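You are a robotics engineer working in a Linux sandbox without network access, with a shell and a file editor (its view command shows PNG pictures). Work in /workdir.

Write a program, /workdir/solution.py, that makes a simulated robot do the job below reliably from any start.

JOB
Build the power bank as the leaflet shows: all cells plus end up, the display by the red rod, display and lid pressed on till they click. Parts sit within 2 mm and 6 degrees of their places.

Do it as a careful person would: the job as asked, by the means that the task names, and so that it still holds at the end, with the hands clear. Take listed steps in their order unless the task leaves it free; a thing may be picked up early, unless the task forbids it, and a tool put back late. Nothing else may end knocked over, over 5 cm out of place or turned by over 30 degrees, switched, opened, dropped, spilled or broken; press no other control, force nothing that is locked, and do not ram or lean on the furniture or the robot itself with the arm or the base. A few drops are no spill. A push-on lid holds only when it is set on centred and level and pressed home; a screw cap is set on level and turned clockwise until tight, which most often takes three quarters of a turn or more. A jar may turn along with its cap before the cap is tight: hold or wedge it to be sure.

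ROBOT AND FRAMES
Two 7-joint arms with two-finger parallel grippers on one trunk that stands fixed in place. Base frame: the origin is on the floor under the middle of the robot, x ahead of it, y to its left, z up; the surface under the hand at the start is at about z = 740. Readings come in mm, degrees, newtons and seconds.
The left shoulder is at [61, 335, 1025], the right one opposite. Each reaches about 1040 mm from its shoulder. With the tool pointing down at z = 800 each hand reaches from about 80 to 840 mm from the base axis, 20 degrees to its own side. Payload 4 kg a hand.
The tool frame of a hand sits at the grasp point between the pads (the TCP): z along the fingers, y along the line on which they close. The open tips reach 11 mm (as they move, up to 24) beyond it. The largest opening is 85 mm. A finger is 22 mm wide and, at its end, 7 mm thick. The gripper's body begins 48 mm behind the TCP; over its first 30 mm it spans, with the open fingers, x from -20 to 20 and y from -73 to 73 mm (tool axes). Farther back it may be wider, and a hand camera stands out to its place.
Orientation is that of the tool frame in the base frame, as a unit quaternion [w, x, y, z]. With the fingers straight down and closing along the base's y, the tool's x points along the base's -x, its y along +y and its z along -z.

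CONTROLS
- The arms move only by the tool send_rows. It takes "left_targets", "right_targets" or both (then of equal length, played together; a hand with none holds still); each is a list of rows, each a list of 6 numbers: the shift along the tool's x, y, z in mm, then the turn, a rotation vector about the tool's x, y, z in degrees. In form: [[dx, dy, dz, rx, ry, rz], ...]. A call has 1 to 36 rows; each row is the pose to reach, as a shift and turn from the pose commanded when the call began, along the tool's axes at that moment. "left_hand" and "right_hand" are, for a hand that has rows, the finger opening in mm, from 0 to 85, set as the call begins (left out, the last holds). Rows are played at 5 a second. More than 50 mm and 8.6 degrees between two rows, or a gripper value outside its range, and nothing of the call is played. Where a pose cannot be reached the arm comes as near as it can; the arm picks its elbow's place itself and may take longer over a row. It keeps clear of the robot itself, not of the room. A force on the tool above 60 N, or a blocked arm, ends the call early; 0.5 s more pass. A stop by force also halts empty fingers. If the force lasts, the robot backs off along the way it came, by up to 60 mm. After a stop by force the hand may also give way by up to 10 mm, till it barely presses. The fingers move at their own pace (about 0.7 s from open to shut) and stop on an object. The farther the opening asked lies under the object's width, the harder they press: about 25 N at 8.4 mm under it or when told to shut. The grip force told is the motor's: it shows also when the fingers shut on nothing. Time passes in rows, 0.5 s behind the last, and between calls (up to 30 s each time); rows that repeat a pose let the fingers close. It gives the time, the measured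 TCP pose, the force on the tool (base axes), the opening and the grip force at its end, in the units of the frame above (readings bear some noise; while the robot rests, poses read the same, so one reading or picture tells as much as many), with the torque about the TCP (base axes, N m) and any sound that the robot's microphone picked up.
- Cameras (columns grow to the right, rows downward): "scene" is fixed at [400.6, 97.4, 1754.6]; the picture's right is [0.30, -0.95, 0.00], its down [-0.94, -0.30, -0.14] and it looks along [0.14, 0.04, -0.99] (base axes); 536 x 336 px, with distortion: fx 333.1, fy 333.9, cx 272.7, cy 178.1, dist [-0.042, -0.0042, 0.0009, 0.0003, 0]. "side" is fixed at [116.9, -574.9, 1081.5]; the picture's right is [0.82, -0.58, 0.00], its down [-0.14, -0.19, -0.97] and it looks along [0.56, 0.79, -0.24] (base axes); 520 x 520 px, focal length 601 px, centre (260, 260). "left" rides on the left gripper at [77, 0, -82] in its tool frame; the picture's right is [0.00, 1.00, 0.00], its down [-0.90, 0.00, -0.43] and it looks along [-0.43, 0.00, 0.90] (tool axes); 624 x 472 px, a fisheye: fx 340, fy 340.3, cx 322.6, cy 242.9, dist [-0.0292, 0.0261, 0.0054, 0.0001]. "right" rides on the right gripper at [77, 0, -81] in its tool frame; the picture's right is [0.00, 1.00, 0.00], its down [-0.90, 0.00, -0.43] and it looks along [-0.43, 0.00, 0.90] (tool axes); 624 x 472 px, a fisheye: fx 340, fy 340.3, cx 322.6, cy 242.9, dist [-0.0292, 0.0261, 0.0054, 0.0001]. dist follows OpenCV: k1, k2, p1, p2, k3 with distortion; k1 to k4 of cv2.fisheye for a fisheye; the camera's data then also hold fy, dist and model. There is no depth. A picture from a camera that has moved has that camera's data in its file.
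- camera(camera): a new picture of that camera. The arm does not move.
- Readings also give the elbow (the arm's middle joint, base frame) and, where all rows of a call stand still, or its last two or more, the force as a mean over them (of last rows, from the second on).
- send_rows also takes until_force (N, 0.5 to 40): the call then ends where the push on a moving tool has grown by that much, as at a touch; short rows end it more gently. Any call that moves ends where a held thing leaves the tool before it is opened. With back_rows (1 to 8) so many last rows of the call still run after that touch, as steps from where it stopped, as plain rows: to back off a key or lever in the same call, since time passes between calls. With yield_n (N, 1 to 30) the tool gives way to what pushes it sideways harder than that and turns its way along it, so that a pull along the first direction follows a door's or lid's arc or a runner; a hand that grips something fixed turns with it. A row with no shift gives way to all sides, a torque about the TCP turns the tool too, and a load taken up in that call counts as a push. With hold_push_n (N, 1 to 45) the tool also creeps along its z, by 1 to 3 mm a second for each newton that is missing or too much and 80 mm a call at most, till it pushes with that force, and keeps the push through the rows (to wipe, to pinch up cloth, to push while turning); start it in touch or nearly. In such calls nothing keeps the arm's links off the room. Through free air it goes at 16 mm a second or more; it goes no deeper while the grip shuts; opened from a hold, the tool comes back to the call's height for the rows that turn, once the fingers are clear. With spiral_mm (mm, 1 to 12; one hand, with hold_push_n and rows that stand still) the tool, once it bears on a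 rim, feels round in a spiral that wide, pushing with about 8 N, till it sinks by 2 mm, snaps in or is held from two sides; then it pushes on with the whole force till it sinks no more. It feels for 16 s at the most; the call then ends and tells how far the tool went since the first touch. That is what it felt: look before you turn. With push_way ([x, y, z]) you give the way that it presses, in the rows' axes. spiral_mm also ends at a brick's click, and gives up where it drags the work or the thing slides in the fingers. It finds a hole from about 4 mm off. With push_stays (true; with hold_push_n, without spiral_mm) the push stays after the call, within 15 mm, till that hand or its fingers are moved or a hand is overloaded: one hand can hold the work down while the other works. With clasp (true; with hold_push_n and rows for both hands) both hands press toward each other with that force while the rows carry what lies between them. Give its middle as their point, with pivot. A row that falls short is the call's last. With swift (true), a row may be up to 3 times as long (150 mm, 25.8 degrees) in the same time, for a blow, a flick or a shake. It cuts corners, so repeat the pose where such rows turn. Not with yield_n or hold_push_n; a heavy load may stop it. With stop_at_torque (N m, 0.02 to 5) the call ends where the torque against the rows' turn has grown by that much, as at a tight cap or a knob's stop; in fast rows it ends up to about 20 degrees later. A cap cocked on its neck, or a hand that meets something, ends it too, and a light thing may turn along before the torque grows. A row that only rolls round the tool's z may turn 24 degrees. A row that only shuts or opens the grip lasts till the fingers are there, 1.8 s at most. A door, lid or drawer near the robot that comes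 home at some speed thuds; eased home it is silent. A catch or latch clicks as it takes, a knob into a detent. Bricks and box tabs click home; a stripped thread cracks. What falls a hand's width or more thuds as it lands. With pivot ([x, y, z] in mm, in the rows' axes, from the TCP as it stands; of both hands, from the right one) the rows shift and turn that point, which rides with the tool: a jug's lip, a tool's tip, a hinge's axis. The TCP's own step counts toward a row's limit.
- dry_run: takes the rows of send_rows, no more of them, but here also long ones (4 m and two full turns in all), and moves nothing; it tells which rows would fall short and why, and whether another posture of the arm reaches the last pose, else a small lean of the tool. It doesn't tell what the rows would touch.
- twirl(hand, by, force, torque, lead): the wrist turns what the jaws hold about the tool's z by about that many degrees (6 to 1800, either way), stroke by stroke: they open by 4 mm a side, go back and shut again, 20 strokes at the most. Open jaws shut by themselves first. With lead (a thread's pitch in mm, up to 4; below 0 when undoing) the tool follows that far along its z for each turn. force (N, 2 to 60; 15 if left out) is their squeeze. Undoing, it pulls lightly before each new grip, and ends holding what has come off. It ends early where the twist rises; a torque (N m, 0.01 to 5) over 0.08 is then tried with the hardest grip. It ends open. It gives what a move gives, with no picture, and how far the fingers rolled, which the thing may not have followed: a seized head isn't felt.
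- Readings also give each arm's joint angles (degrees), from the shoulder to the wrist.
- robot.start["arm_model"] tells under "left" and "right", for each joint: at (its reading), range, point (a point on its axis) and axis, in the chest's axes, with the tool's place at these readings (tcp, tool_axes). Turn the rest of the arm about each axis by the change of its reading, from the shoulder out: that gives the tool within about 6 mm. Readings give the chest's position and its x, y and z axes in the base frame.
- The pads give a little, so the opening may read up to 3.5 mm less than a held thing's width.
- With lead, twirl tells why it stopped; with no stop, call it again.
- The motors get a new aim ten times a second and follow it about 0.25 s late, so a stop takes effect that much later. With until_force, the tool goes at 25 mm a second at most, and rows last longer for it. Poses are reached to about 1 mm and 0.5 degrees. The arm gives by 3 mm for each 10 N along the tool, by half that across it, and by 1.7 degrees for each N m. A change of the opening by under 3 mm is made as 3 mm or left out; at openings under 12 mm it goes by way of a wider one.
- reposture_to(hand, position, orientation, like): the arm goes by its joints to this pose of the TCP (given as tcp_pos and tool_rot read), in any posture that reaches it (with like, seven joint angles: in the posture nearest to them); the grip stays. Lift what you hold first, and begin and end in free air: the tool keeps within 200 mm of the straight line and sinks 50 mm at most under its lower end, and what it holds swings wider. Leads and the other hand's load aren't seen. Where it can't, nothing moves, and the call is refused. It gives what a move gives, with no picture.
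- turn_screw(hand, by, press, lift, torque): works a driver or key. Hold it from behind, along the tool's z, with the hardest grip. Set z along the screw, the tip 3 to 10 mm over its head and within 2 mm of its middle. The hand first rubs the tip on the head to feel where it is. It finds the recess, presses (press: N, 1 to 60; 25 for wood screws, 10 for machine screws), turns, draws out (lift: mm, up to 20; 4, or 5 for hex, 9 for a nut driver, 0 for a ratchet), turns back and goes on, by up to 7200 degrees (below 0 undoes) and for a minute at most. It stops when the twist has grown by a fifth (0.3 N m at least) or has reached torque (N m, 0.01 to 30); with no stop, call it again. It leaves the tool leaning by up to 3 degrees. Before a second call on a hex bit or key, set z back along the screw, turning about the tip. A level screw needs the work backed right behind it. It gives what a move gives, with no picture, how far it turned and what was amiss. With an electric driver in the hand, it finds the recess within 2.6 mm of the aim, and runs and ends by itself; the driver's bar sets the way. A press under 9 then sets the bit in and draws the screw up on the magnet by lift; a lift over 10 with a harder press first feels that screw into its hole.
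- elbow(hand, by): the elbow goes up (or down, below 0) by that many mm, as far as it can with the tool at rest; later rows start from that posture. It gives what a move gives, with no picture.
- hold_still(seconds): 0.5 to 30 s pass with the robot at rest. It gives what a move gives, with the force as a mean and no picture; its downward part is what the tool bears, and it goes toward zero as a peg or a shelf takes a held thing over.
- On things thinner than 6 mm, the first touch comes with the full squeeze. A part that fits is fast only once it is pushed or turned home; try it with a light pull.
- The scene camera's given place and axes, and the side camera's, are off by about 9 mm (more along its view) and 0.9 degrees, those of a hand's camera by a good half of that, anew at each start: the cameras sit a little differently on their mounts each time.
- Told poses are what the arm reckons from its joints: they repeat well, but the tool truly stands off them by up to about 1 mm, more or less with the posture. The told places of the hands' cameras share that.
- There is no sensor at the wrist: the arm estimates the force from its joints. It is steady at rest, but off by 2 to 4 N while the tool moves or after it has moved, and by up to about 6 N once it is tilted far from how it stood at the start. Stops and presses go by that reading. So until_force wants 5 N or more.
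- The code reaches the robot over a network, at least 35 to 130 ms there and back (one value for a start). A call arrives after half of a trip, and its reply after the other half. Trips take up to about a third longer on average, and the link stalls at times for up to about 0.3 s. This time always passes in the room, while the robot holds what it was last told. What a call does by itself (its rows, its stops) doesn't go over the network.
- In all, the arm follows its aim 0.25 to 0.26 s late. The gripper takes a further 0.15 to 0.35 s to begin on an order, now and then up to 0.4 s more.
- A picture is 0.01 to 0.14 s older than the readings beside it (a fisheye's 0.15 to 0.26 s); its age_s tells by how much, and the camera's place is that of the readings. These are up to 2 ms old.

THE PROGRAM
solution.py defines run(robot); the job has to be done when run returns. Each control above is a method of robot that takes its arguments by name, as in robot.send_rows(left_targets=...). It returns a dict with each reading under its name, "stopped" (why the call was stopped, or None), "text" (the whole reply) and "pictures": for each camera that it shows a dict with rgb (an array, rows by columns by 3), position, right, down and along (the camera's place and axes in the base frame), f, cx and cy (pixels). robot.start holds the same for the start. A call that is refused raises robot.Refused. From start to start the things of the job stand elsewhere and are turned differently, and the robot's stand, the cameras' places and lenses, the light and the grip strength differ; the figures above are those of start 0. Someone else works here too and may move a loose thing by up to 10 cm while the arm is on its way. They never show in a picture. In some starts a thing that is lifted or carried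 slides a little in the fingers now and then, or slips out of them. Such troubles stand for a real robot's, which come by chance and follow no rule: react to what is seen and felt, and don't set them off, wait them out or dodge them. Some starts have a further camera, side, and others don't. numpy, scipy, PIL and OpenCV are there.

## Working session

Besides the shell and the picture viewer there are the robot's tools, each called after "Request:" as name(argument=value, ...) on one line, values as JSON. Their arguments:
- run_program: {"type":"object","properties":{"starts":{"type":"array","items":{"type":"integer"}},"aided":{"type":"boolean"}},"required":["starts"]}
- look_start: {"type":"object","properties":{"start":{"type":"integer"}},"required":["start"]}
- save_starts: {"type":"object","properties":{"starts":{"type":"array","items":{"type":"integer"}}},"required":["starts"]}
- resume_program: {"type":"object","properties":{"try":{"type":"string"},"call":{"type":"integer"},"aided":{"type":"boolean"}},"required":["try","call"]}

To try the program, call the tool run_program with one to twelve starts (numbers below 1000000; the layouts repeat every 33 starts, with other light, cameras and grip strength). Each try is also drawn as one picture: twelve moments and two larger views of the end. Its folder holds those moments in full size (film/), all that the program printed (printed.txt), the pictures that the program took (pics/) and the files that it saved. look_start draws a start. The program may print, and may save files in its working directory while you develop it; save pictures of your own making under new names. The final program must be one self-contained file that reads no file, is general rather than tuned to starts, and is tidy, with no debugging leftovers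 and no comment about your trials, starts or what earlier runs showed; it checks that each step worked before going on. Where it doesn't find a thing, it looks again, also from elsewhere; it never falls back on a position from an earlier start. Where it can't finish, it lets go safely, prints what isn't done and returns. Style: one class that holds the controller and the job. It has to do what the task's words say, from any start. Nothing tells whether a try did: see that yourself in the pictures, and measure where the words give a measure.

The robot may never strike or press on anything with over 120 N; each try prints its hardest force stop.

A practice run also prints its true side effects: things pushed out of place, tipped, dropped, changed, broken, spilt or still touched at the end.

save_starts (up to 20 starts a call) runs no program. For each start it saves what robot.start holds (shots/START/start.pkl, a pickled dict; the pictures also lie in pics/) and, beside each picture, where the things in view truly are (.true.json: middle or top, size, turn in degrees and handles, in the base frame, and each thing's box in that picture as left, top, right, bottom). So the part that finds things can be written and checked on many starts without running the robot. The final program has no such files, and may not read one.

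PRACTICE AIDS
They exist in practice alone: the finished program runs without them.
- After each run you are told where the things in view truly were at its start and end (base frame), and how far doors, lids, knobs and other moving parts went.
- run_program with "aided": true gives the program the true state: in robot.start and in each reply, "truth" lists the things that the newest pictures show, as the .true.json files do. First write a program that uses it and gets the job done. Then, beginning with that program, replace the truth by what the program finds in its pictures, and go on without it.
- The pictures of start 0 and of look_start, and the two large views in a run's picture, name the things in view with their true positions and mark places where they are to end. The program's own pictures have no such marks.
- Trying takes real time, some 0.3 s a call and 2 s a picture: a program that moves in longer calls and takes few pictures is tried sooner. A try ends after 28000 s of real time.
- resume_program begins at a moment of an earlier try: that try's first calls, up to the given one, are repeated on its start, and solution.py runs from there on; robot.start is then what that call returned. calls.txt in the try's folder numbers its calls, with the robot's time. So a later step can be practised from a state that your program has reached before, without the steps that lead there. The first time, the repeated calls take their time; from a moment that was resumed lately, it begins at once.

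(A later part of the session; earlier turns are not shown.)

View /workdir/view/a.png

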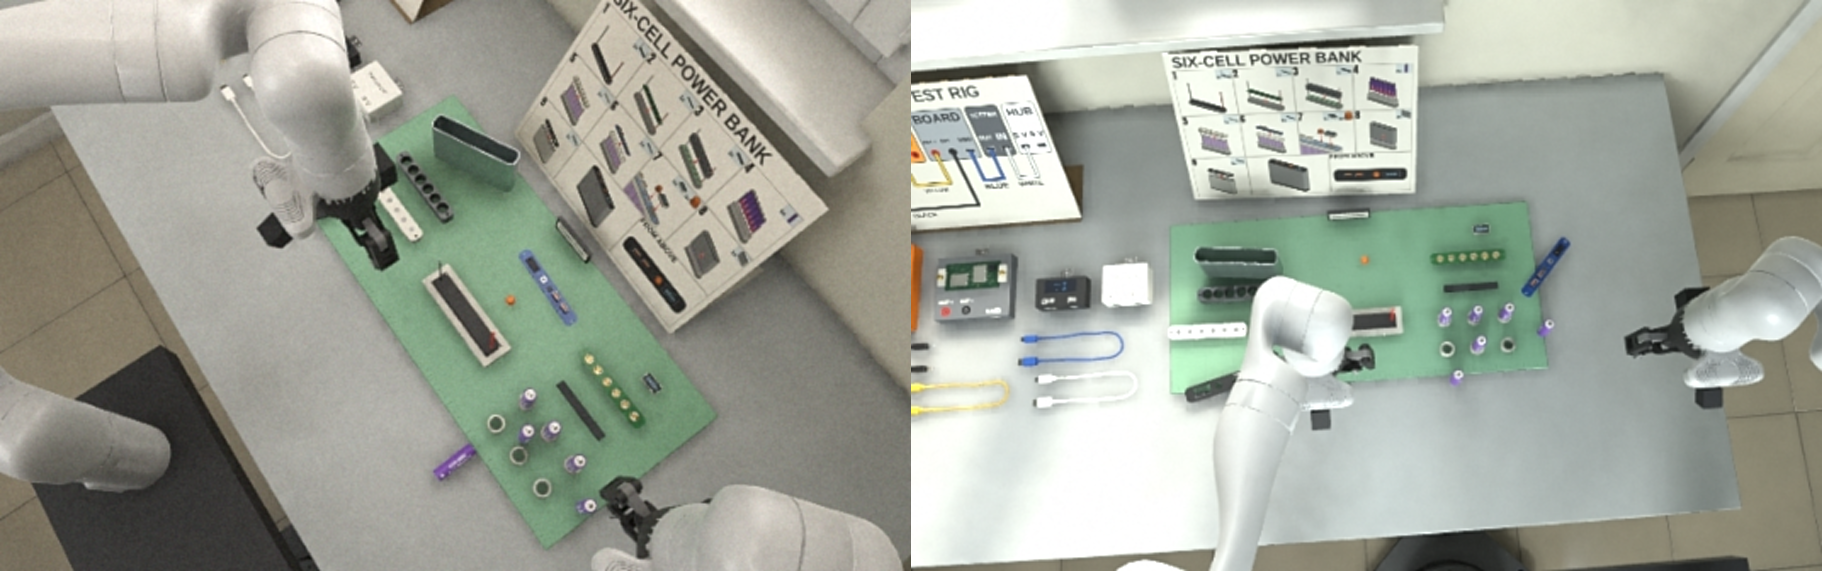

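```bash
cd /workdir && wc -l src/*.py && cat src/p1_base.py src/p1b_search.py
```

```text
    9 src/dev_base.py
   30 src/dev_drop.py
   21 src/dev_hook.py
   68 src/dev_log.py
   83 src/dev_m1.py
    5 src/dev_r.py
   18 src/dev_s.py
  275 src/p1_base.py
   70 src/p1b_search.py
  175 src/p2_parts.py
  129 src/p2b_find.py
   66 src/p2c_hold.py
  289 src/p3_ctl.py
  108 src/p4_job.py
  252 src/p5_exec.py
 1598 total
"""Builds the power bank of the leaflet, part by part, guided by the hand cameras.

Poses are 4 x 4 matrices in mm. A part's frame has its origin in the middle of its
underside, z up and +x toward the end that belongs at the red rod.
"""
import functools
import itertools
from types import SimpleNamespace

import cv2
import numpy as np
from numpy.linalg import inv, norm
from scipy.optimize import least_squares, linprog
from scipy.spatial.transform import Rotation


# ---------------------------------------------------------------- poses

def frame(xyz=(0, 0, 0), yaw=0.0, pitch=0.0, roll=0.0):
    pose = np.eye(4)
    pose[:3, :3] = Rotation.from_euler("ZYX", [yaw, pitch, roll], degrees=True).as_matrix()
    pose[:3, 3] = xyz
    return pose


def shift(x=0.0, y=0.0, z=0.0):
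    pose = np.eye(4)
    pose[:3, 3] = x, y, z
    return pose


def from_row(row):
    """Pose of a shift and a rotation vector in degrees."""
    pose = shift(*row[:3])
    pose[:3, :3] = cv2.Rodrigues(np.radians(np.asarray(row[3:], float)))[0]
    return pose


def to_row(pose):
    return np.r_[pose[:3, 3], Rotation.from_matrix(pose[:3, :3]).as_rotvec(degrees=True)]


def apply(pose, points):
    return np.asarray(points, float) @ pose[:3, :3].T + pose[:3, 3]


def heading(pose):
    """Direction of a frame's x axis seen from above, robust to any lean of that axis."""
    return np.degrees(np.arctan2(-pose[0, 1], pose[1, 1]))


def lean(pose):
    return np.degrees(np.arccos(np.clip(abs(pose[2, 2]), 0, 1)))


def wrap(angle):
    return (angle + 180) % 360 - 180


def pointing(xyz, yaw, tilt=0.0, roll=0.0):
    """Tool pose with the camera looking toward yaw and the fingers tilted that way."""
    return frame(xyz, yaw, -tilt, roll) @ np.diag([-1.0, 1.0, -1.0, 1.0])


# ---------------------------------------------------------------- the gripper

MOUNT = frame((77, 0, -81.5), pitch=-25.5) @ frame(yaw=90)
WRIST = 309.5
UPPER_ARM, FOREARM, REACH = 420.8, 314.3, 718
BENCH = 740


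def tip_length(opening):
    """How far the finger tips stand beyond the TCP."""
    return -33 + np.sqrt(57.5 ** 2 - (opening / 2 - 5.7) ** 2)


def hand_boxes(opening):
    """Boxes (low corner, high corner) round the camera, the body and both fingers, in the tool frame."""
    half, tip = opening / 2, tip_length(opening)
    knuckle = 63 + 0.25 * half
    boxes = [((45, -25, -115), (102, 25, -66)), ((-45, -45, -200), (45, 45, -78)),
             ((-20, -knuckle, -100), (20, knuckle, tip - 80)), ((-20, -40, -80), (20, 40, -48))]
    for width, outer, back, front in ((11, half + 7.5, 16, 0), (11, half + 14, 38, 16), (20, half + 33, 55, 38),
                                      (20, (half + 35 + knuckle) / 2, 68, 55), (20, knuckle - 4, 80, 68)):
        boxes.append(((-width, half, tip - back), (width, outer, tip - front)))
        boxes.append(((-width, -outer, tip - back), (width, -half, tip - front)))
    return np.array(boxes, float)


# ---------------------------------------------------------------- shapes

def slab(x, half_x, half_y, radius, low, high, edges=""):
    """A prism with rounded corners. Letters of edges: t top outline, b bottom outline,
    s upright silhouette, h rim of a hole, o hides what lies behind it."""
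    return SimpleNamespace(x=x, half=np.array([half_x, half_y], float), radius=radius,
                           low=low, high=high, edges=edges)


def disc(x, radius, low, high, edges=""):
    return slab(x, radius, radius, radius, low, high, edges)


def outline(prism, spacing=1.5):
    """Points and outward normals round a prism, seen from above."""
    straight = prism.half - prism.radius
    count = max(2, int(np.ceil(2 * prism.radius / spacing)))
    points, normals = [], []
    for quarter, signs in enumerate(((1, 1), (-1, 1), (-1, -1), (1, -1))):
        angles = np.pi / 2 * (quarter + (np.arange(count) + 0.5) / count)
        arc = np.c_[np.cos(angles), np.sin(angles)]
        along = quarter % 2
        steps = int(2 * straight[along] / spacing)
        normal = np.eye(2)[1 - along] * signs[1 - along]
        side = np.tile(normal * prism.half, (steps, 1))
        side[:, along] = straight[along] * (2 * (np.arange(steps) + 0.5) / max(steps, 1) - 1)
        points += [straight * signs + prism.radius * arc, side]
        normals += [arc, np.tile(normal, (steps, 1))]
    return np.vstack(points) + (prism.x, 0), np.vstack(normals)


def shape(*prisms):
    """Samples the level edges of the prisms once."""
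    rows = []
    for index, prism in enumerate(prisms):
        points, normals = outline(prism)
        for letter, z, up in (("t", prism.high, 1), ("h", prism.high, 1), ("b", prism.low, -1)):
            if letter in prism.edges:
                rows.append(np.c_[points, np.full(len(points), z), normals,
                                  np.tile([up, letter != "h", index], (len(points), 1))])
    rows = np.vstack(rows)
    return SimpleNamespace(prisms=prisms, points=rows[:, :3], normals=rows[:, 3:5],
                           up=rows[:, 5], solid=rows[:, 6] > 0, owner=rows[:, 7])


def box_of(prism):
    return np.array([(prism.x - prism.half[0], -prism.half[1], prism.low),
                     (prism.x + prism.half[0], prism.half[1], prism.high)])


def free_share(starts, ends, boxes):
    """The share of each way from start to end that lies before the boxes; 1 where it misses them."""
    way = ends - starts
    way[np.abs(way) < 1e-9] = 1e-9
    first, second = ((np.reshape(boxes, (-1, 2, 3))[:, corner, None] - starts) / way for corner in (0, 1))
    enter, leave = np.minimum(first, second).max(2), np.maximum(first, second).min(2)
    return np.where((enter < leave) & (leave > 0), enter, 1).min(0, initial=1)


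def visible_edges(model, eye):
    """Points, tangents and prism numbers of the edges that an eye in the part's frame sees."""
    facing = np.sum(model.normals * (eye[:2] - model.points[:, :2]), 1) > 0
    seen = (facing & model.solid) | (model.up * (eye[2] - model.points[:, 2]) > 0)
    points, owners = [model.points[seen]], [model.owner[seen]]
    tangents = [np.c_[-model.normals[seen, 1], model.normals[seen, 0], np.zeros(seen.sum())]]
    for index, prism in enumerate(model.prisms):
        if "s" not in prism.edges:
            continue
        heights = np.arange(prism.low + 0.75, prism.high, 1.5)
        for sx, sy, side in itertools.product((1, -1), repeat=3):
            centre = (prism.half - prism.radius) * (sx, sy) + (prism.x, 0)
            dx, dy = eye[:2] - centre
            ratio = prism.radius / max(np.hypot(dx, dy), 1e-6)
            angle = np.arctan2(dy, dx) + side * np.arccos(min(ratio, 1))
            normal = np.array([np.cos(angle), np.sin(angle)])
            if ratio < 1 and normal[0] * sx > 0 and normal[1] * sy > 0:
                points.append(np.c_[np.tile(centre + prism.radius * normal, (len(heights), 1)), heights])
                tangents.append(np.tile([0, 0, 1.0], (len(heights), 1)))
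                owners.append(np.full(len(heights), index))
    points, tangents, owners = np.vstack(points), np.vstack(tangents), np.concatenate(owners)
    seen = np.ones(len(points), bool)
    for index, prism in enumerate(model.prisms):
        if "o" in prism.edges:
            seen &= (owners == index) | (free_share(points, eye, box_of(prism) + [[0.15], [-0.15]]) == 1)
    return points[seen], tangents[seen], owners[seen]


# ---------------------------------------------------------------- edge fitting

def project(view, points):
    """Pixels of points in the camera's frame (a fisheye)."""
    fx, fy, cx, cy, k1, k2, k3, k4 = view.lens
    radius = np.hypot(points[..., 0], points[..., 1]) + 1e-9
    angle = np.arctan2(radius, points[..., 2])
    square = angle * angle
    scale = angle * (1 + square * (k1 + square * (k2 + square * (k3 + square * k4)))) / radius
    return np.stack([fx * points[..., 0] * scale + cx, fy * points[..., 1] * scale + cy], -1)


def in_sight(view, points, blockers=()):
    """Which base-frame points lie in the picture, clear of the hand and of (pose, box) blockers."""
    pixels = project(view, apply(inv(view.camera), points))
    rows, columns = view.image.shape[:2]
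    seen = ((pixels > 6) & (pixels < (columns - 7, rows - 7))).all(1)
    for pose, boxes in ((view.tool, view.hand_boxes), *blockers):
        back = inv(pose)
        seen[seen] = free_share(apply(back, points[seen]), apply(back, view.camera[:3, 3]), boxes) == 1
    return seen


def nearest_edge(image, pixels, normals, reach):
    """Offset along each normal to the likeliest edge within reach, and that edge's contrast."""
    steps = np.arange(-reach - 1, reach + 1.01, 0.5)
    across = normals[:, ::-1] * (-1, 1)
    profile = 0
    for side in (-1, 0, 1):
        at = ((pixels + side * across)[:, None] + steps[:, None] * normals[:, None]).astype(np.float32)
        profile = profile + cv2.remap(image, at, None, cv2.INTER_CUBIC, borderMode=cv2.BORDER_REPLICATE) / 3
    slope, steps = norm(profile[:, 2:] - profile[:, :-2], axis=2), steps[2:-2]
    before, middle, after = slope[:, :-2], slope[:, 1:-1], slope[:, 2:]
    merit = ((middle >= before) & (middle > after)) * np.sqrt(middle) * np.exp(-(steps / reach) ** 2)
    best = np.arange(len(pixels)), merit.argmax(1)
    bend = np.minimum(before[best] - 2 * middle[best] + after[best], -1e-6)
    offsets = steps[best[1]] + 0.5 * np.clip(0.5 * (before[best] - after[best]) / bend, -0.5, 0.5)
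    return offsets, np.where(merit[best] > 0, middle[best], 0)


def match(view, model, pose, reach, blockers):
    """Pairs the model's visible edge points with edges in the picture."""
    to_camera = inv(view.camera) @ pose
    points, tangents, owners = visible_edges(model, inv(to_camera)[:3, 3])
    seen = in_sight(view, apply(pose, points), blockers)
    if seen.sum() < 4:
        return None
    points, tangents = points[seen], tangents[seen]
    pixels = project(view, apply(to_camera, points))
    along = project(view, apply(to_camera, points + 0.1 * tangents)) - pixels
    normals = along[:, ::-1] * (1, -1) / (norm(along, axis=1, keepdims=True) + 1e-12)
    offsets, contrast = nearest_edge(view.image, pixels, normals, reach)
    pull = np.stack([np.sum((project(view, apply(to_camera, points + 0.01 * axis)) - pixels) * normals, 1)
                     for axis in np.eye(3)], 1) / 0.01
    return SimpleNamespace(view=view, points=points, owners=owners[seen], pixels=pixels, normals=normals,
                           offsets=offsets, contrast=contrast, weights=np.clip(contrast / 25, 0, 1) ** 2,
                           jacobian=np.c_[pull, np.radians(np.cross(points, pull))])


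def fit(views, model, guess, spread, reaches=(4, 3, 3, 2, 2), blockers=(), pivot=(0, 0, 0), start=None):
    """Draws a model onto the edges in the views, beginning at the guess or at a start near it.

    spread tells how far the guess may be off at the pivot, as a row in the part's frame. The
    result has the pose and its score: the share of visible edge points that lie on an edge.
    """
    lever = np.eye(6)
    lever[:3, 3:] = np.radians(np.cross(pivot, np.eye(3)))
    stiffness = lever.T @ np.diag(1 / np.square(np.asarray(spread, float))) @ lever
    pose = guess if start is None else start
    for reach in reaches:
        matches = [m for m in (match(view, model, pose, reach, blockers) for view in views) if m]
        if not matches:
            return SimpleNamespace(pose=guess, score=0.0, matches=[])
        jacobian, offsets, weights, contrast = (
            np.concatenate([getattr(m, name) for m in matches])
            for name in ("jacobian", "offsets", "weights", "contrast"))
        strayed, step = to_row(inv(guess) @ pose), np.zeros(6)
        for scale in reach / np.array([2, 3, 5, 6]):
            trust = weights / (1 + ((offsets - jacobian @ step) / scale) ** 2) ** 2
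            step = np.linalg.solve(jacobian.T @ (jacobian * trust[:, None]) + stiffness,
                                   jacobian.T @ (trust * offsets) - stiffness @ strayed)
        pose = pose @ from_row(step)
    on_edge = np.exp(-((offsets - jacobian @ step) / 0.8) ** 2) * np.clip(contrast / 12, 0, 1)
    return SimpleNamespace(pose=pose, score=on_edge.mean(), matches=matches, guess=guess, spread=spread)


def improved(found, views, model, hops, blockers=()):
    """Hops a fit off look-alike edges for as long as that raises its score."""
    while found.score > 0.3:
        other = max((fit(views, model, found.guess, found.spread, (3, 2, 2), blockers,
                         start=found.pose @ shift(*(sign * np.array(hop))))
                     for hop in hops for sign in (1, -1)), key=lambda other: other.score)
        if other.score < found.score + 0.02:
            break
        found = other
    return found


# ---------------------------------------------------------------- searching from above

def tint(colours):
    """Red and blue against green, as shares of the brightness."""
    return (colours[..., ::2] - colours[..., 1:2]) / (colours.sum(-1, keepdims=True) + 30)


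def overhead(views, centre, half, step):
    """The views laid onto the level of centre and blended: edge directions and tint for each cell."""
    xs, ys = (centre[k] + step * np.arange(-int(half[k] / step), int(half[k] / step) + 1) for k in (0, 1))
    grid = np.stack(np.broadcast_arrays(xs[None], ys[:, None], centre[2]), -1)
    total, weights = 0, 0
    for view in views:
        coarse = grid[::4, ::4]
        rays = view.camera[:3, 3] - coarse
        weight = np.clip(rays[..., 2] / norm(rays, axis=-1) - 0.55, 0, 1) ** 2
        weight *= in_sight(view, coarse.reshape(-1, 3)).reshape(weight.shape)
        if not weight.any():
            continue
        weight = cv2.resize(cv2.erode(weight, np.ones((3, 3))), grid.shape[1::-1])[..., None]
        pixels = project(view, apply(inv(view.camera), grid)).astype(np.float32)
        colours = cv2.remap(cv2.GaussianBlur(view.image, (0, 0), 0.45 * step), pixels, None, cv2.INTER_LINEAR)
        dx, dy = (cv2.Sobel(np.log(colours + 25), cv2.CV_32F, k, 1 - k) / 8 for k in (1, 0))
        direction = np.stack([dx * dx - dy * dy, 2 * dx * dy], -1).sum(2)
        direction /= (dx * dx + dy * dy).sum(2, keepdims=True) + 0.06 ** 2
        total, weights = total + weight * np.dstack([direction, tint(colours)]), weights + weight
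    blend = np.zeros((len(ys), len(xs), 4)) + total / (weights + 1e-3)
    return SimpleNamespace(grid=grid, step=step, maps=cv2.GaussianBlur(blend.astype(np.float32), (0, 0), 0.7))


def scan(plan, points, normals, yaws):
    """How well an outline fits the plan's edges at each cell, at its best yaw, and that yaw."""
    size = int(norm(points, axis=1).max() / plan.step) + 2
    padded = np.pad(plan.maps[..., :2], ((size, size), (size, size), (0, 0)))
    best, best_yaw = np.full(plan.grid.shape[:2], -1.0), np.zeros(plan.grid.shape[:2])
    for yaw in yaws:
        turn = frame(yaw=yaw)[:2, :2]
        cells = np.rint(points @ turn.T / plan.step).astype(int) + size
        angles = 2 * (np.arctan2(normals[:, 1], normals[:, 0]) + np.radians(yaw))
        kernel = np.zeros((2 * size + 1, 2 * size + 1, 2), np.float32)
        np.add.at(kernel, (cells[:, 1], cells[:, 0]), np.c_[np.cos(angles), np.sin(angles)] / len(points))
        score = cv2.matchTemplate(padded, kernel, cv2.TM_CCORR)
        best_yaw[score > best] = yaw
        best = np.maximum(best, score)
    return best, best_yaw


def peaks(plan, score, yaws, count, apart):
    """The best places of a scan that lie apart, as (score, pose)."""
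    score, found = score.copy(), []
    for _ in range(count):
        cell = np.unravel_index(score.argmax(), score.shape)
        found.append((score[cell], frame(plan.grid[cell], yaws[cell])))
        cv2.circle(score, (int(cell[1]), int(cell[0])), int(apart / plan.step), -1, -1)
    return found


def colours_at(views, points):
    """Colours of base-frame points in the views that show them."""
    samples = [np.empty((0, 3))]
    for view in views:
        shown = points[in_sight(view, points)]
        columns, rows = np.rint(project(view, apply(inv(view.camera), shown))).astype(int).T
        samples.append(view.image[rows, columns])
    return np.vstack(samples)


def tint_at(views, points):
    samples = colours_at(views, points)
    return tint(np.median(samples, 0)) if len(samples) else np.zeros(2)
```

```bash
cd /workdir && cat src/p2_parts.py src/p2b_find.py
```

```text
# ---------------------------------------------------------------- the bench, in the jig's frame

TABLE, MAT, CEILING = -16.5, -10.5, 110
ROD = 65.5
PITCH = 20.8
BORES = PITCH * np.arange(-2.5, 3)

JIG_FRAME = [slab(0, 83, 24.6, 2.5, -10, 0, "t"), slab(0, 73.1, 14.6, 0.2, -5, 0, "h")]
RODS = [disc(x, 1.55, 4, 82, "s") for x in (-ROD, ROD)]
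JIG = shape(*JIG_FRAME, *RODS)
RISERS = [(shift(y=110), slab(215, 50, 6.5, 0, MAT, -3.5)), (shift(y=52), slab(215, 50, 6.5, 0, MAT, -3.5))]
GROUND = [(shift(), slab(0, 2000, 2000, 0, -60, TABLE)), (shift(y=55), slab(0, 340, 160, 0, -60, MAT)), *RISERS]
RINGS = [(shift(y=y), disc(x, 13.2, MAT, 0)) for x in (160, 215, 270) for y in (-5, -60)]
RING_BOXES = np.array([apply(pose, box_of(ring)) for pose, ring in RINGS])
MAT_BOXES = np.array([apply(pose, box_of(prism)) + [[-1], [1]] for pose, prism in GROUND[1:]])
SIGN = shift(y=209), slab(0, 40, 9, 0, MAT, 23)
LEAFLET = frame((0, 236, TABLE), roll=-28) @ shift(y=10), slab(-12, 252, 10, 0, 0, 320)
CHARGER = shift(y=98), slab(-525, 150, 45, 0, TABLE, 20)
CABLES = shift(y=-45), slab(-550, 152, 68, 0, TABLE, -11)
SCREENS = [(LEAFLET[0], box_of(LEAFLET[1]))]
FIXTURES = [
    (shift(), JIG_FRAME[0]), (shift(), slab(0, 71.5, 13.1, 8.5, 0, 4.2)),
    *[(shift(), disc(x, 2.5, 0, 85)) for x in (-ROD, ROD)],
    *RINGS, SIGN, LEAFLET, CHARGER, CABLES]


def ground_under(spot, half, things=()):
    """Points all over a foot of that half size, and the height under them of the ground or of low things on it."""
    foot = np.array(list(itertools.product(np.linspace(-1, 1, 29), np.linspace(-1, 1, 9), [0]))) * (*half, 1)
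    points, heights = apply(frame((*spot[:2, 3], 0), heading(spot)), foot), np.full(len(foot), TABLE)
    for pose, prism in [*GROUND, *things]:
        above, below = (apply(inv(pose), points + (0, 0, z)) for z in (50, -50))
        tops = (50 - 100 * free_share(above, below, box_of(prism))).round(1)
        heights = np.maximum(heights, tops) if tops.max() < 25 else heights
    return foot, heights


def settled(spot, half, things):
    """The ways in which a flat foot of that half size can come to rest at a spot, on the things or not, as poses."""
    planes = set()
    for foot, heights in (ground_under(spot, half), ground_under(spot, half, things)):
        planes |= {(height, 0, 0) for height in heights if np.mean(heights == height) > 0.4}
        if np.ptp(heights):
            planes |= {tuple(linprog((1, x, y), -np.c_[np.ones(len(foot)), foot[:, :2]], -heights,
                                     bounds=(None, None)).x.round(3))
                       for x, y in np.array([(0.08, 0), (-0.08, 0), (0, 0.3), (0, -0.3)]) * half}
    return [frame((*spot[:2, 3], z), heading(spot), *np.degrees(np.arctan((-along, across))))
            for z, along, across in planes if np.hypot(along, across) < 0.7]


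def solids(obstacles):
    """Packs (pose, prism) pairs into arrays."""
    return SimpleNamespace(
        centres=np.array([apply(pose, box_of(prism).mean(0)) for pose, prism in obstacles]),
        axes=np.array([pose[:3, :3].T for pose, _ in obstacles]),
        cores=np.array([(*(prism.half - prism.radius), (prism.high - prism.low) / 2) for _, prism in obstacles]),
        radii=np.array([prism.radius for _, prism in obstacles]))


def clearance(pose, boxes, packed):
    """Least gap between boxes that ride with the pose and the solids, by separating axes."""
    own = np.broadcast_to(pose[:3, :3].T, packed.axes.shape)
    crossed = np.cross(packed.axes[:, :, None], own[:, None]).reshape(-1, 9, 3) + (0, 0, 1e-6)
    axes = np.concatenate([packed.axes, own, crossed / norm(crossed, axis=2, keepdims=True)], 1)
    shares = np.abs(axes @ packed.axes.transpose(0, 2, 1))
    theirs = (shares * packed.cores[:, None]).sum(2) + packed.radii[:, None] * norm(shares[..., :2], axis=2)
    ours = np.abs(axes @ pose[:3, :3]) @ (boxes[:, 1] - boxes[:, 0]).T / 2
    apart = np.abs(axes @ apply(pose, boxes.mean(1)).T - axes @ packed.centres[..., None])
    return (apart - ours - theirs[..., None]).max(1).min()


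GROUND_SOLIDS = solids(GROUND)


# ---------------------------------------------------------------- the parts

def rod_holes(z):
    return [disc(x, 2.1, 0, z, "h") for x in (-ROD, ROD)]


def resting(body, pitch=0, roll=0):
    """A way to lie: the part's pose over the middle of its foot, and the foot's half size."""
    turn = frame(pitch=pitch, roll=roll) @ shift(z=-body.high / 2)
    spans = np.abs(turn[:3, :3]) @ (*body.half, body.high / 2)
    foot = np.maximum(spans[:2] - (0.3, 0.95 if abs(pitch) == 90 else 0) * np.array(body.radius), 0.5)
    return SimpleNamespace(pose=shift(z=spans[2]) @ turn, foot=foot, upright=not (pitch or roll))


def grip_of(width, tip, span, length, offsets=(0,), pose=shift(), tilts=(0, 15, 30, 45, 60), max_tilt=30):
    """A way to take a part by two faces that are width apart and 2 * length long.

    tip is the usual height of the finger tips on the part and span the heights that they may have;
    pose places the grip, offsets move it along the faces and tilts lean the hand; max_tilt is
    the most that the hand may lean while it fits the part, below 0 for a grip that only moves it.
    """
    return SimpleNamespace(width=width, tip=tip, span=span, length=length, offsets=offsets,
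                           pose=pose, tilts=tilts, max_tilt=max_tilt)


def kind_of(name, prisms, colour, grips, lying=(), directed=False):
    """A kind of part: colour is its tint, lying its other ways to lie; directed if its ends differ."""
    body = prisms[0]
    return SimpleNamespace(
        name=name, model=shape(*prisms), body=body, colour=np.array(colour), grips=grips, directed=directed,
        round=body.half[0] == body.radius, repeating=any(prism.x == BORES[0] for prism in prisms),
        solids=[body] + [prism for prism in prisms[1:] if "o" in prism.edges],
        rests=[resting(body, *angles) for angles in ((), *lying)])


NEUTRAL = (-0.02, -0.03)
ALONG = (0, -18, 18, -36, 36)
SPRING_BOARD = kind_of(
    "spring board", [slab(0, 70, 11, 7.4, 0, 1.6, "t"), *rod_holes(1.6), *[disc(x, 6.4, 0, 1.6, "h") for x in BORES]],
    (-0.25, -0.21), [grip_of(22, -3.5, (-5.8, -2), 60, ALONG),
                     grip_of(12.6, 1.8, (1.8, 2), 60, (0, -PITCH, PITCH), tilts=(0,))])
GREY_HOLDER = kind_of(
    "grey holder", [slab(0, 70.5, 12, 7.6, 0, 18, "tbs"), *rod_holes(18), *[disc(x, 9.5, 0, 18, "h") for x in BORES]],
    NEUTRAL, [grip_of(24, 5, (2, 11), 60, ALONG)])
CELL = kind_of(
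    "cell", [disc(0, 9.1, 0, 65), disc(0, 9.05, 1, 64, "tbs"), disc(0, 7.4, 0, 65, "h"), disc(0, 3.3, 0, 65, "h")],
    (0.12, 0.22), [grip_of(18.2, 42, (20, 55), 0),
                   grip_of(18.2, 26, (20, 55), 0, (-3, 3), tilts=(45, 60, 90, 135), max_tilt=-1),
                   *[grip_of(width, tip, (-9, 9), 32, offsets, frame((0, 0, 32.5), 0, pitch) @ frame(yaw=yaw), (0,), -1)
                     for width, tip, offsets, yaw in ((18.2, -3, (0, -9, 9, -18, 18, -27, 27), 0), (65, -2, (0, -6, 6), 90))
                     for pitch in (90, -90)]],
    [(90, 0), (0, 180)])
WHITE_HOLDER = kind_of(
    "white holder", [slab(0, 70.5, 12, 7.55, 0, 12, "tbs"), *rod_holes(12), *[disc(x, 4.5, 0, 12, "h") for x in BORES]],
    NEUTRAL, [grip_of(24, 2.5, (2, 7), 60, ALONG)])
CONTROL_BOARD = kind_of(
    "control board", [slab(0, 70, 11, 7.4, 0, 1.6, "t"), *rod_holes(1.6),
                      *[slab(x, 7.4, 3.7, 0.2, 1.6, 13.3, "to") for x in (-44, -22)],
                      slab(12, 4.5, 4.5, 0.2, 1.6, 5.2, "to"), slab(42, 13, 5.9, 0.2, 1.6, 5.1, "tbo")],
    (-0.11, 0.2), [grip_of(7.4, 3.8, (2.8, 8), 17, (0, -11, 11), shift(x=-33))], directed=True)
DISPLAY = kind_of(
    "display", [slab(0, 15, 8, 0.3, 0, 8, "bs"), slab(0, 14.25, 7.15, 0.2, 0, 8, "h"),
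                slab(-1.2, 10.75, 4.65, 0.2, 0, 8, "h"), slab(10.4, 1, 1.85, 0.2, 0, 8, "h"),
                *[slab(x, 1.85, 2.65, 0.2, 0, 8, "h") for x in (-8.25, -3.65, 0.9, 5.5)]],
    (-0.04, 0), [grip_of(16, 2.2, (2, 4.5), 14, (0, -8, 8), max_tilt=15),
                 grip_of(30, 2, (2, 4.5), 6, (0, -5, 5), frame(yaw=90), max_tilt=-1)], directed=True)
BUTTON = kind_of(
    "button", [disc(0, 6, 1.5, 10.5, "tso"), disc(0, 7.3, 0, 1.5, "b")],
    (0.26, -0.2), [grip_of(12, 2.8, (2, 6), 0, (0, -6, 6), max_tilt=15),
                   grip_of(12, -3.5, (-4, 7.5), 0, (-2.5, 2.5), tilts=(45,), max_tilt=-1),
                   grip_of(10.5, -4, (-6, 0), 0, (0, -6, 6), frame((0, 0, 5.25), roll=90), (0,), -1)], [(96, 0)])
SLEEVE = kind_of(
    "sleeve", [slab(0, 73, 14.6, 10, 0, 88, "tbs"), slab(0, 71.5, 13.1, 8.5, 0, 88, "h")],
    (-0.07, -0.06), [grip_of(29.2, 63, (40, 75), 60, ALONG)], [(0, 90)])
LID = kind_of(
    "lid", [slab(0, 73, 14.55, 10.2, 6.5, 9, "tbo"), *[slab(x, 8, 4.2, 0.2, 0, 9, "h") for x in (-44, -22)],
            disc(12, 6.8, 0, 9, "h"), slab(42, 15.8, 8.6, 0.2, 0, 9, "h")],
    NEUTRAL, [grip_of(29, 4.5, (2, 4.5), 60, ALONG[:3], max_tilt=0),
              grip_of(29, 2, (2, 5), 60, ALONG, max_tilt=-1)], directed=True)


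def step_of(kind, x, z, entry, touch, on=None, drop=0, clicks=False):
    """A step of the leaflet: the part's seat in the jig, the height at which it first meets the stack,
    where on it the finger tips may press, the part that it is aligned with, how far above its seat it is let go."""
    return SimpleNamespace(kind=kind, pose=shift(x, 0, z), entry=entry, touch=touch, on=on, drop=drop, clicks=clicks)


STEPS = [
    step_of(SPRING_BOARD, 0, 4.2, 84, shift(z=5.2), drop=5),
    step_of(GREY_HOLDER, 0, 5.9, 84, shift(z=18)),
    *[step_of(CELL, x, 8.8, 24, frame((0, 0, 65), 90), on=GREY_HOLDER) for x in BORES],
    step_of(WHITE_HOLDER, 0, 64, 84, shift(z=12)),
    step_of(CONTROL_BOARD, 0, 75.7, 84, shift(-33, 0, 13.3)),
    step_of(DISPLAY, 42, 81.3, 85, shift(z=8), on=CONTROL_BOARD, drop=0.7, clicks=True),
    step_of(BUTTON, 12, 80.7, 85, None, on=CONTROL_BOARD),
    step_of(SLEEVE, 0, 0, 86, shift(-7, -16, 88), on=WHITE_HOLDER),
    step_of(LID, 0, 82, 90, shift(-7, 0, 9), on=SLEEVE, drop=2, clicks=True)]
KINDS = {step.kind.name: step.kind for step in STEPS}
NUDGES = ((1, 0, 0), (-1, 0, 0), (-1, 1.2, 0), (-1, -1.2, 0), (1, 0, 1.2), (1, 0, -1.2))


# ---------------------------------------------------------------- recognising parts

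def nearest_views(views, point, count=3):
    showing = [view for view in views if in_sight(view, point[None])[0]]
    return sorted(showing, key=lambda view: norm(view.camera[:3, 3] - point))[:count]


def off_tint(tints, colour):
    """How far tints are from a colour, which glare may have paled."""
    share = np.clip(tints @ colour / (colour @ colour), 0.55, 1)
    return norm(tints - share[..., None] * colour, axis=-1)


def off_colour(views, kind, pose):
    inside = itertools.product(*[np.linspace(low, high, count + 2)[1:-1]
                                 for low, high, count in zip(*box_of(kind.body), (15, 5, 3))])
    return off_tint(tint_at(views, apply(pose, list(inside))), kind.colour)


def shades(view, points):
    """Brightness at a grid of base-frame points."""
    pixels = project(view, apply(inv(view.camera), points)).astype(np.float32)
    return cv2.remap(view.image, pixels, None, cv2.INTER_LINEAR).sum(-1)


def cell_reversed(views, pose, blockers):
    """Whether the nearest view of an end has a cell the other way round: only the plus end has a button."""
    face = np.array([(r * np.cos(angle), r * np.sin(angle), 1)
                     for r in (1.2, 2.4, 3.2, 4, 4.8) for angle in np.arange(16) * np.pi / 8])
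    for view in views:
        eye = apply(inv(pose), view.camera[:3, 3])
        end = 65 * (eye[2] > 32)
        points = apply(pose, face * (1, 1, end))
        seen = in_sight(view, points, [(shift(), MAT_BOXES), *blockers])
        if abs(eye[2] - 32.5) - 32.5 > 0.4 * norm(eye - (0, 0, end)) and seen.mean() > 0.5:
            shade = shades(view, points[None, seen])[0]
            pattern = shade - face[seen] @ np.linalg.lstsq(face[seen], shade, rcond=None)[0]
            return (pattern.std() > 0.06 * shade.mean()) != (end > 0)
    return False


def display_reversed(views, pose):
    """Whether the battery sign on the display's face fits the views better the other way round."""
    grid = np.stack([*np.meshgrid(np.linspace(-16, 16, 129), np.linspace(-7, 7, 57)), np.full((57, 129), 8)], -1)
    marks = [(1, prism) for prism in DISPLAY.model.prisms[2:]] + [(-1, slab(-1.2, 9.9, 3.8, 0, 0, 8))]
    sign = sum(weight * (np.abs(grid[..., :2] - (prism.x, 0)) < prism.half).all(-1) for weight, prism in marks)
    sign = cv2.GaussianBlur(sign.astype(np.float32), (0, 0), 2)[5:-5, 12:-12]
    forward, backward = (sum(cv2.matchTemplate(shades(view, apply(pose, grid)), way, cv2.TM_CCOEFF_NORMED).max()
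                             for view in views) for way in (sign, sign[:, ::-1].copy()))
    return backward > forward


def looks_reversed(views, kind, pose, blockers):
    """Whether a part whose outline tells nothing of its ends lies the other way round."""
    views = nearest_views(views, apply(pose, box_of(kind.body).mean(0)), len(views))
    if kind is CELL:
        return cell_reversed(views, pose, blockers)
    return kind is DISPLAY and display_reversed(views[:3], pose)


def examine(views, kind, rest, spot, things, blockers=SCREENS, earlier=()):
    """The part that rests about at a spot among the things, tried at each turn that may look alike."""
    axes = np.abs(rest.pose[:3, :3].T)
    stubby = kind is BUTTON and not rest.upright
    hops = [axes @ (1.5, 0, 0), axes @ (0, 1.5, 0)] + [(PITCH, 0, 0)] * kind.repeating

    def best_of(grounds):
        fits = [fit(views, kind.model, ground @ rest.pose,
                    np.r_[axes @ (3, 3, 1.2), axes @ (4, 1.5, 3)] if lean(ground) > 0.5 else
                    np.r_[axes @ (3, 3, 0.4), axes @ (0.5, 0.3, 12 if stubby else 3)],
                    (6, 4, 3, 3, 2, 2), blockers) for ground in grounds]
        return improved(max(fits, key=lambda found: found.score), views, kind.model, hops, blockers)

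    turns = range(0, 360, 30 if stubby and not earlier else 180 if kind.directed else 360)
    best = best_of(ground for turn in turns for ground in settled(spot @ frame(yaw=turn), rest.foot, things))
    seen_in = [*views, *earlier]
    if looks_reversed(seen_in, kind, best.pose, blockers):
        pose = best.pose @ (frame((0, 0, 65), roll=180) if kind is CELL else frame(yaw=180))
        rest = min(kind.rests, key=lambda other: abs(other.pose[2, 2] - pose[2, 2]))
        best = best_of([pose @ inv(rest.pose)])
    return SimpleNamespace(kind=kind, rest=rest, spot=best.pose @ inv(rest.pose), pose=best.pose, views=seen_in,
                           score=best.score, stain=off_colour(views, kind, best.pose))


def placed(kind, rest, spot):
    return SimpleNamespace(kind=kind, rest=rest, spot=spot, pose=spot @ rest.pose, views=[])


def search(views, kind, rest, centre, half, things, raised):
    """Places in a region at which the views may show a part, each with its merit; if raised, on top of things."""
    points, tangents, _ = visible_edges(kind.model, apply(inv(rest.pose), (0, 0, 1e4)))
    points, tangents = apply(rest.pose, points), tangents @ rest.pose[:3, :3].T
    level = np.median(points[:, 2])
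    keep = (np.abs(points[:, 2] - level) < 4) & (np.abs(tangents[:, 2]) < 0.5)
    length = np.ptp(points[:, 0])
    yaws = [0] if kind.round and rest.upright else range(0, 180, int(550 / max(length, 50)))
    found = []
    for floor in (MAT + 9, MAT + 18) if raised else (MAT, MAT + 7 if length > 100 and level < 5 else TABLE):
        plan = overhead(views, (*centre, floor - 1 + level), half, 2 if length > 100 else 1.5)
        score, best_yaw = scan(plan, points[keep, :2], tangents[keep][:, [1, 0]] * (1, -1), yaws)
        if norm(kind.colour) > 0.15 and (kind is not CELL or not rest.upright):
            score -= 2 * np.clip(off_tint(cv2.blur(plan.maps[..., 2:], (5, 5)), kind.colour) - 0.07, 0, 0.1)
        for strength, spot in peaks(plan, score, best_yaw, 14 if kind is CELL else 4, 12 + length / 5):
            near = nearest_views(views, spot[:3, 3])
            if strength > 0.15 and near and (np.abs(spot[:2, 3]) > JIG_FRAME[0].half).any():
                part = examine(near, kind, rest, spot, things)
                part.merit = part.score + strength - 3 * max(0, part.stain - 0.07)
                found += [part] if part.score > 0.4 and part.stain < 0.16 else []
    return found


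def bodies(part):
    return [(part.pose, prism) for prism in part.kind.solids]


def corners_of(pose, box):
    return apply(pose, list(itertools.product(*box.T)))


def top_of(part):
    return max(corners_of(part.pose, box_of(prism))[:, 2].max() for prism in part.kind.solids)


def overlap(first, second):
    """Whether two findings claim the same room."""
    core = box_of(first.kind.body) + [[1], [-1]] * np.array([3, 3, -3])
    return clearance(first.pose, core[None], solids(bodies(second))) < -2
```

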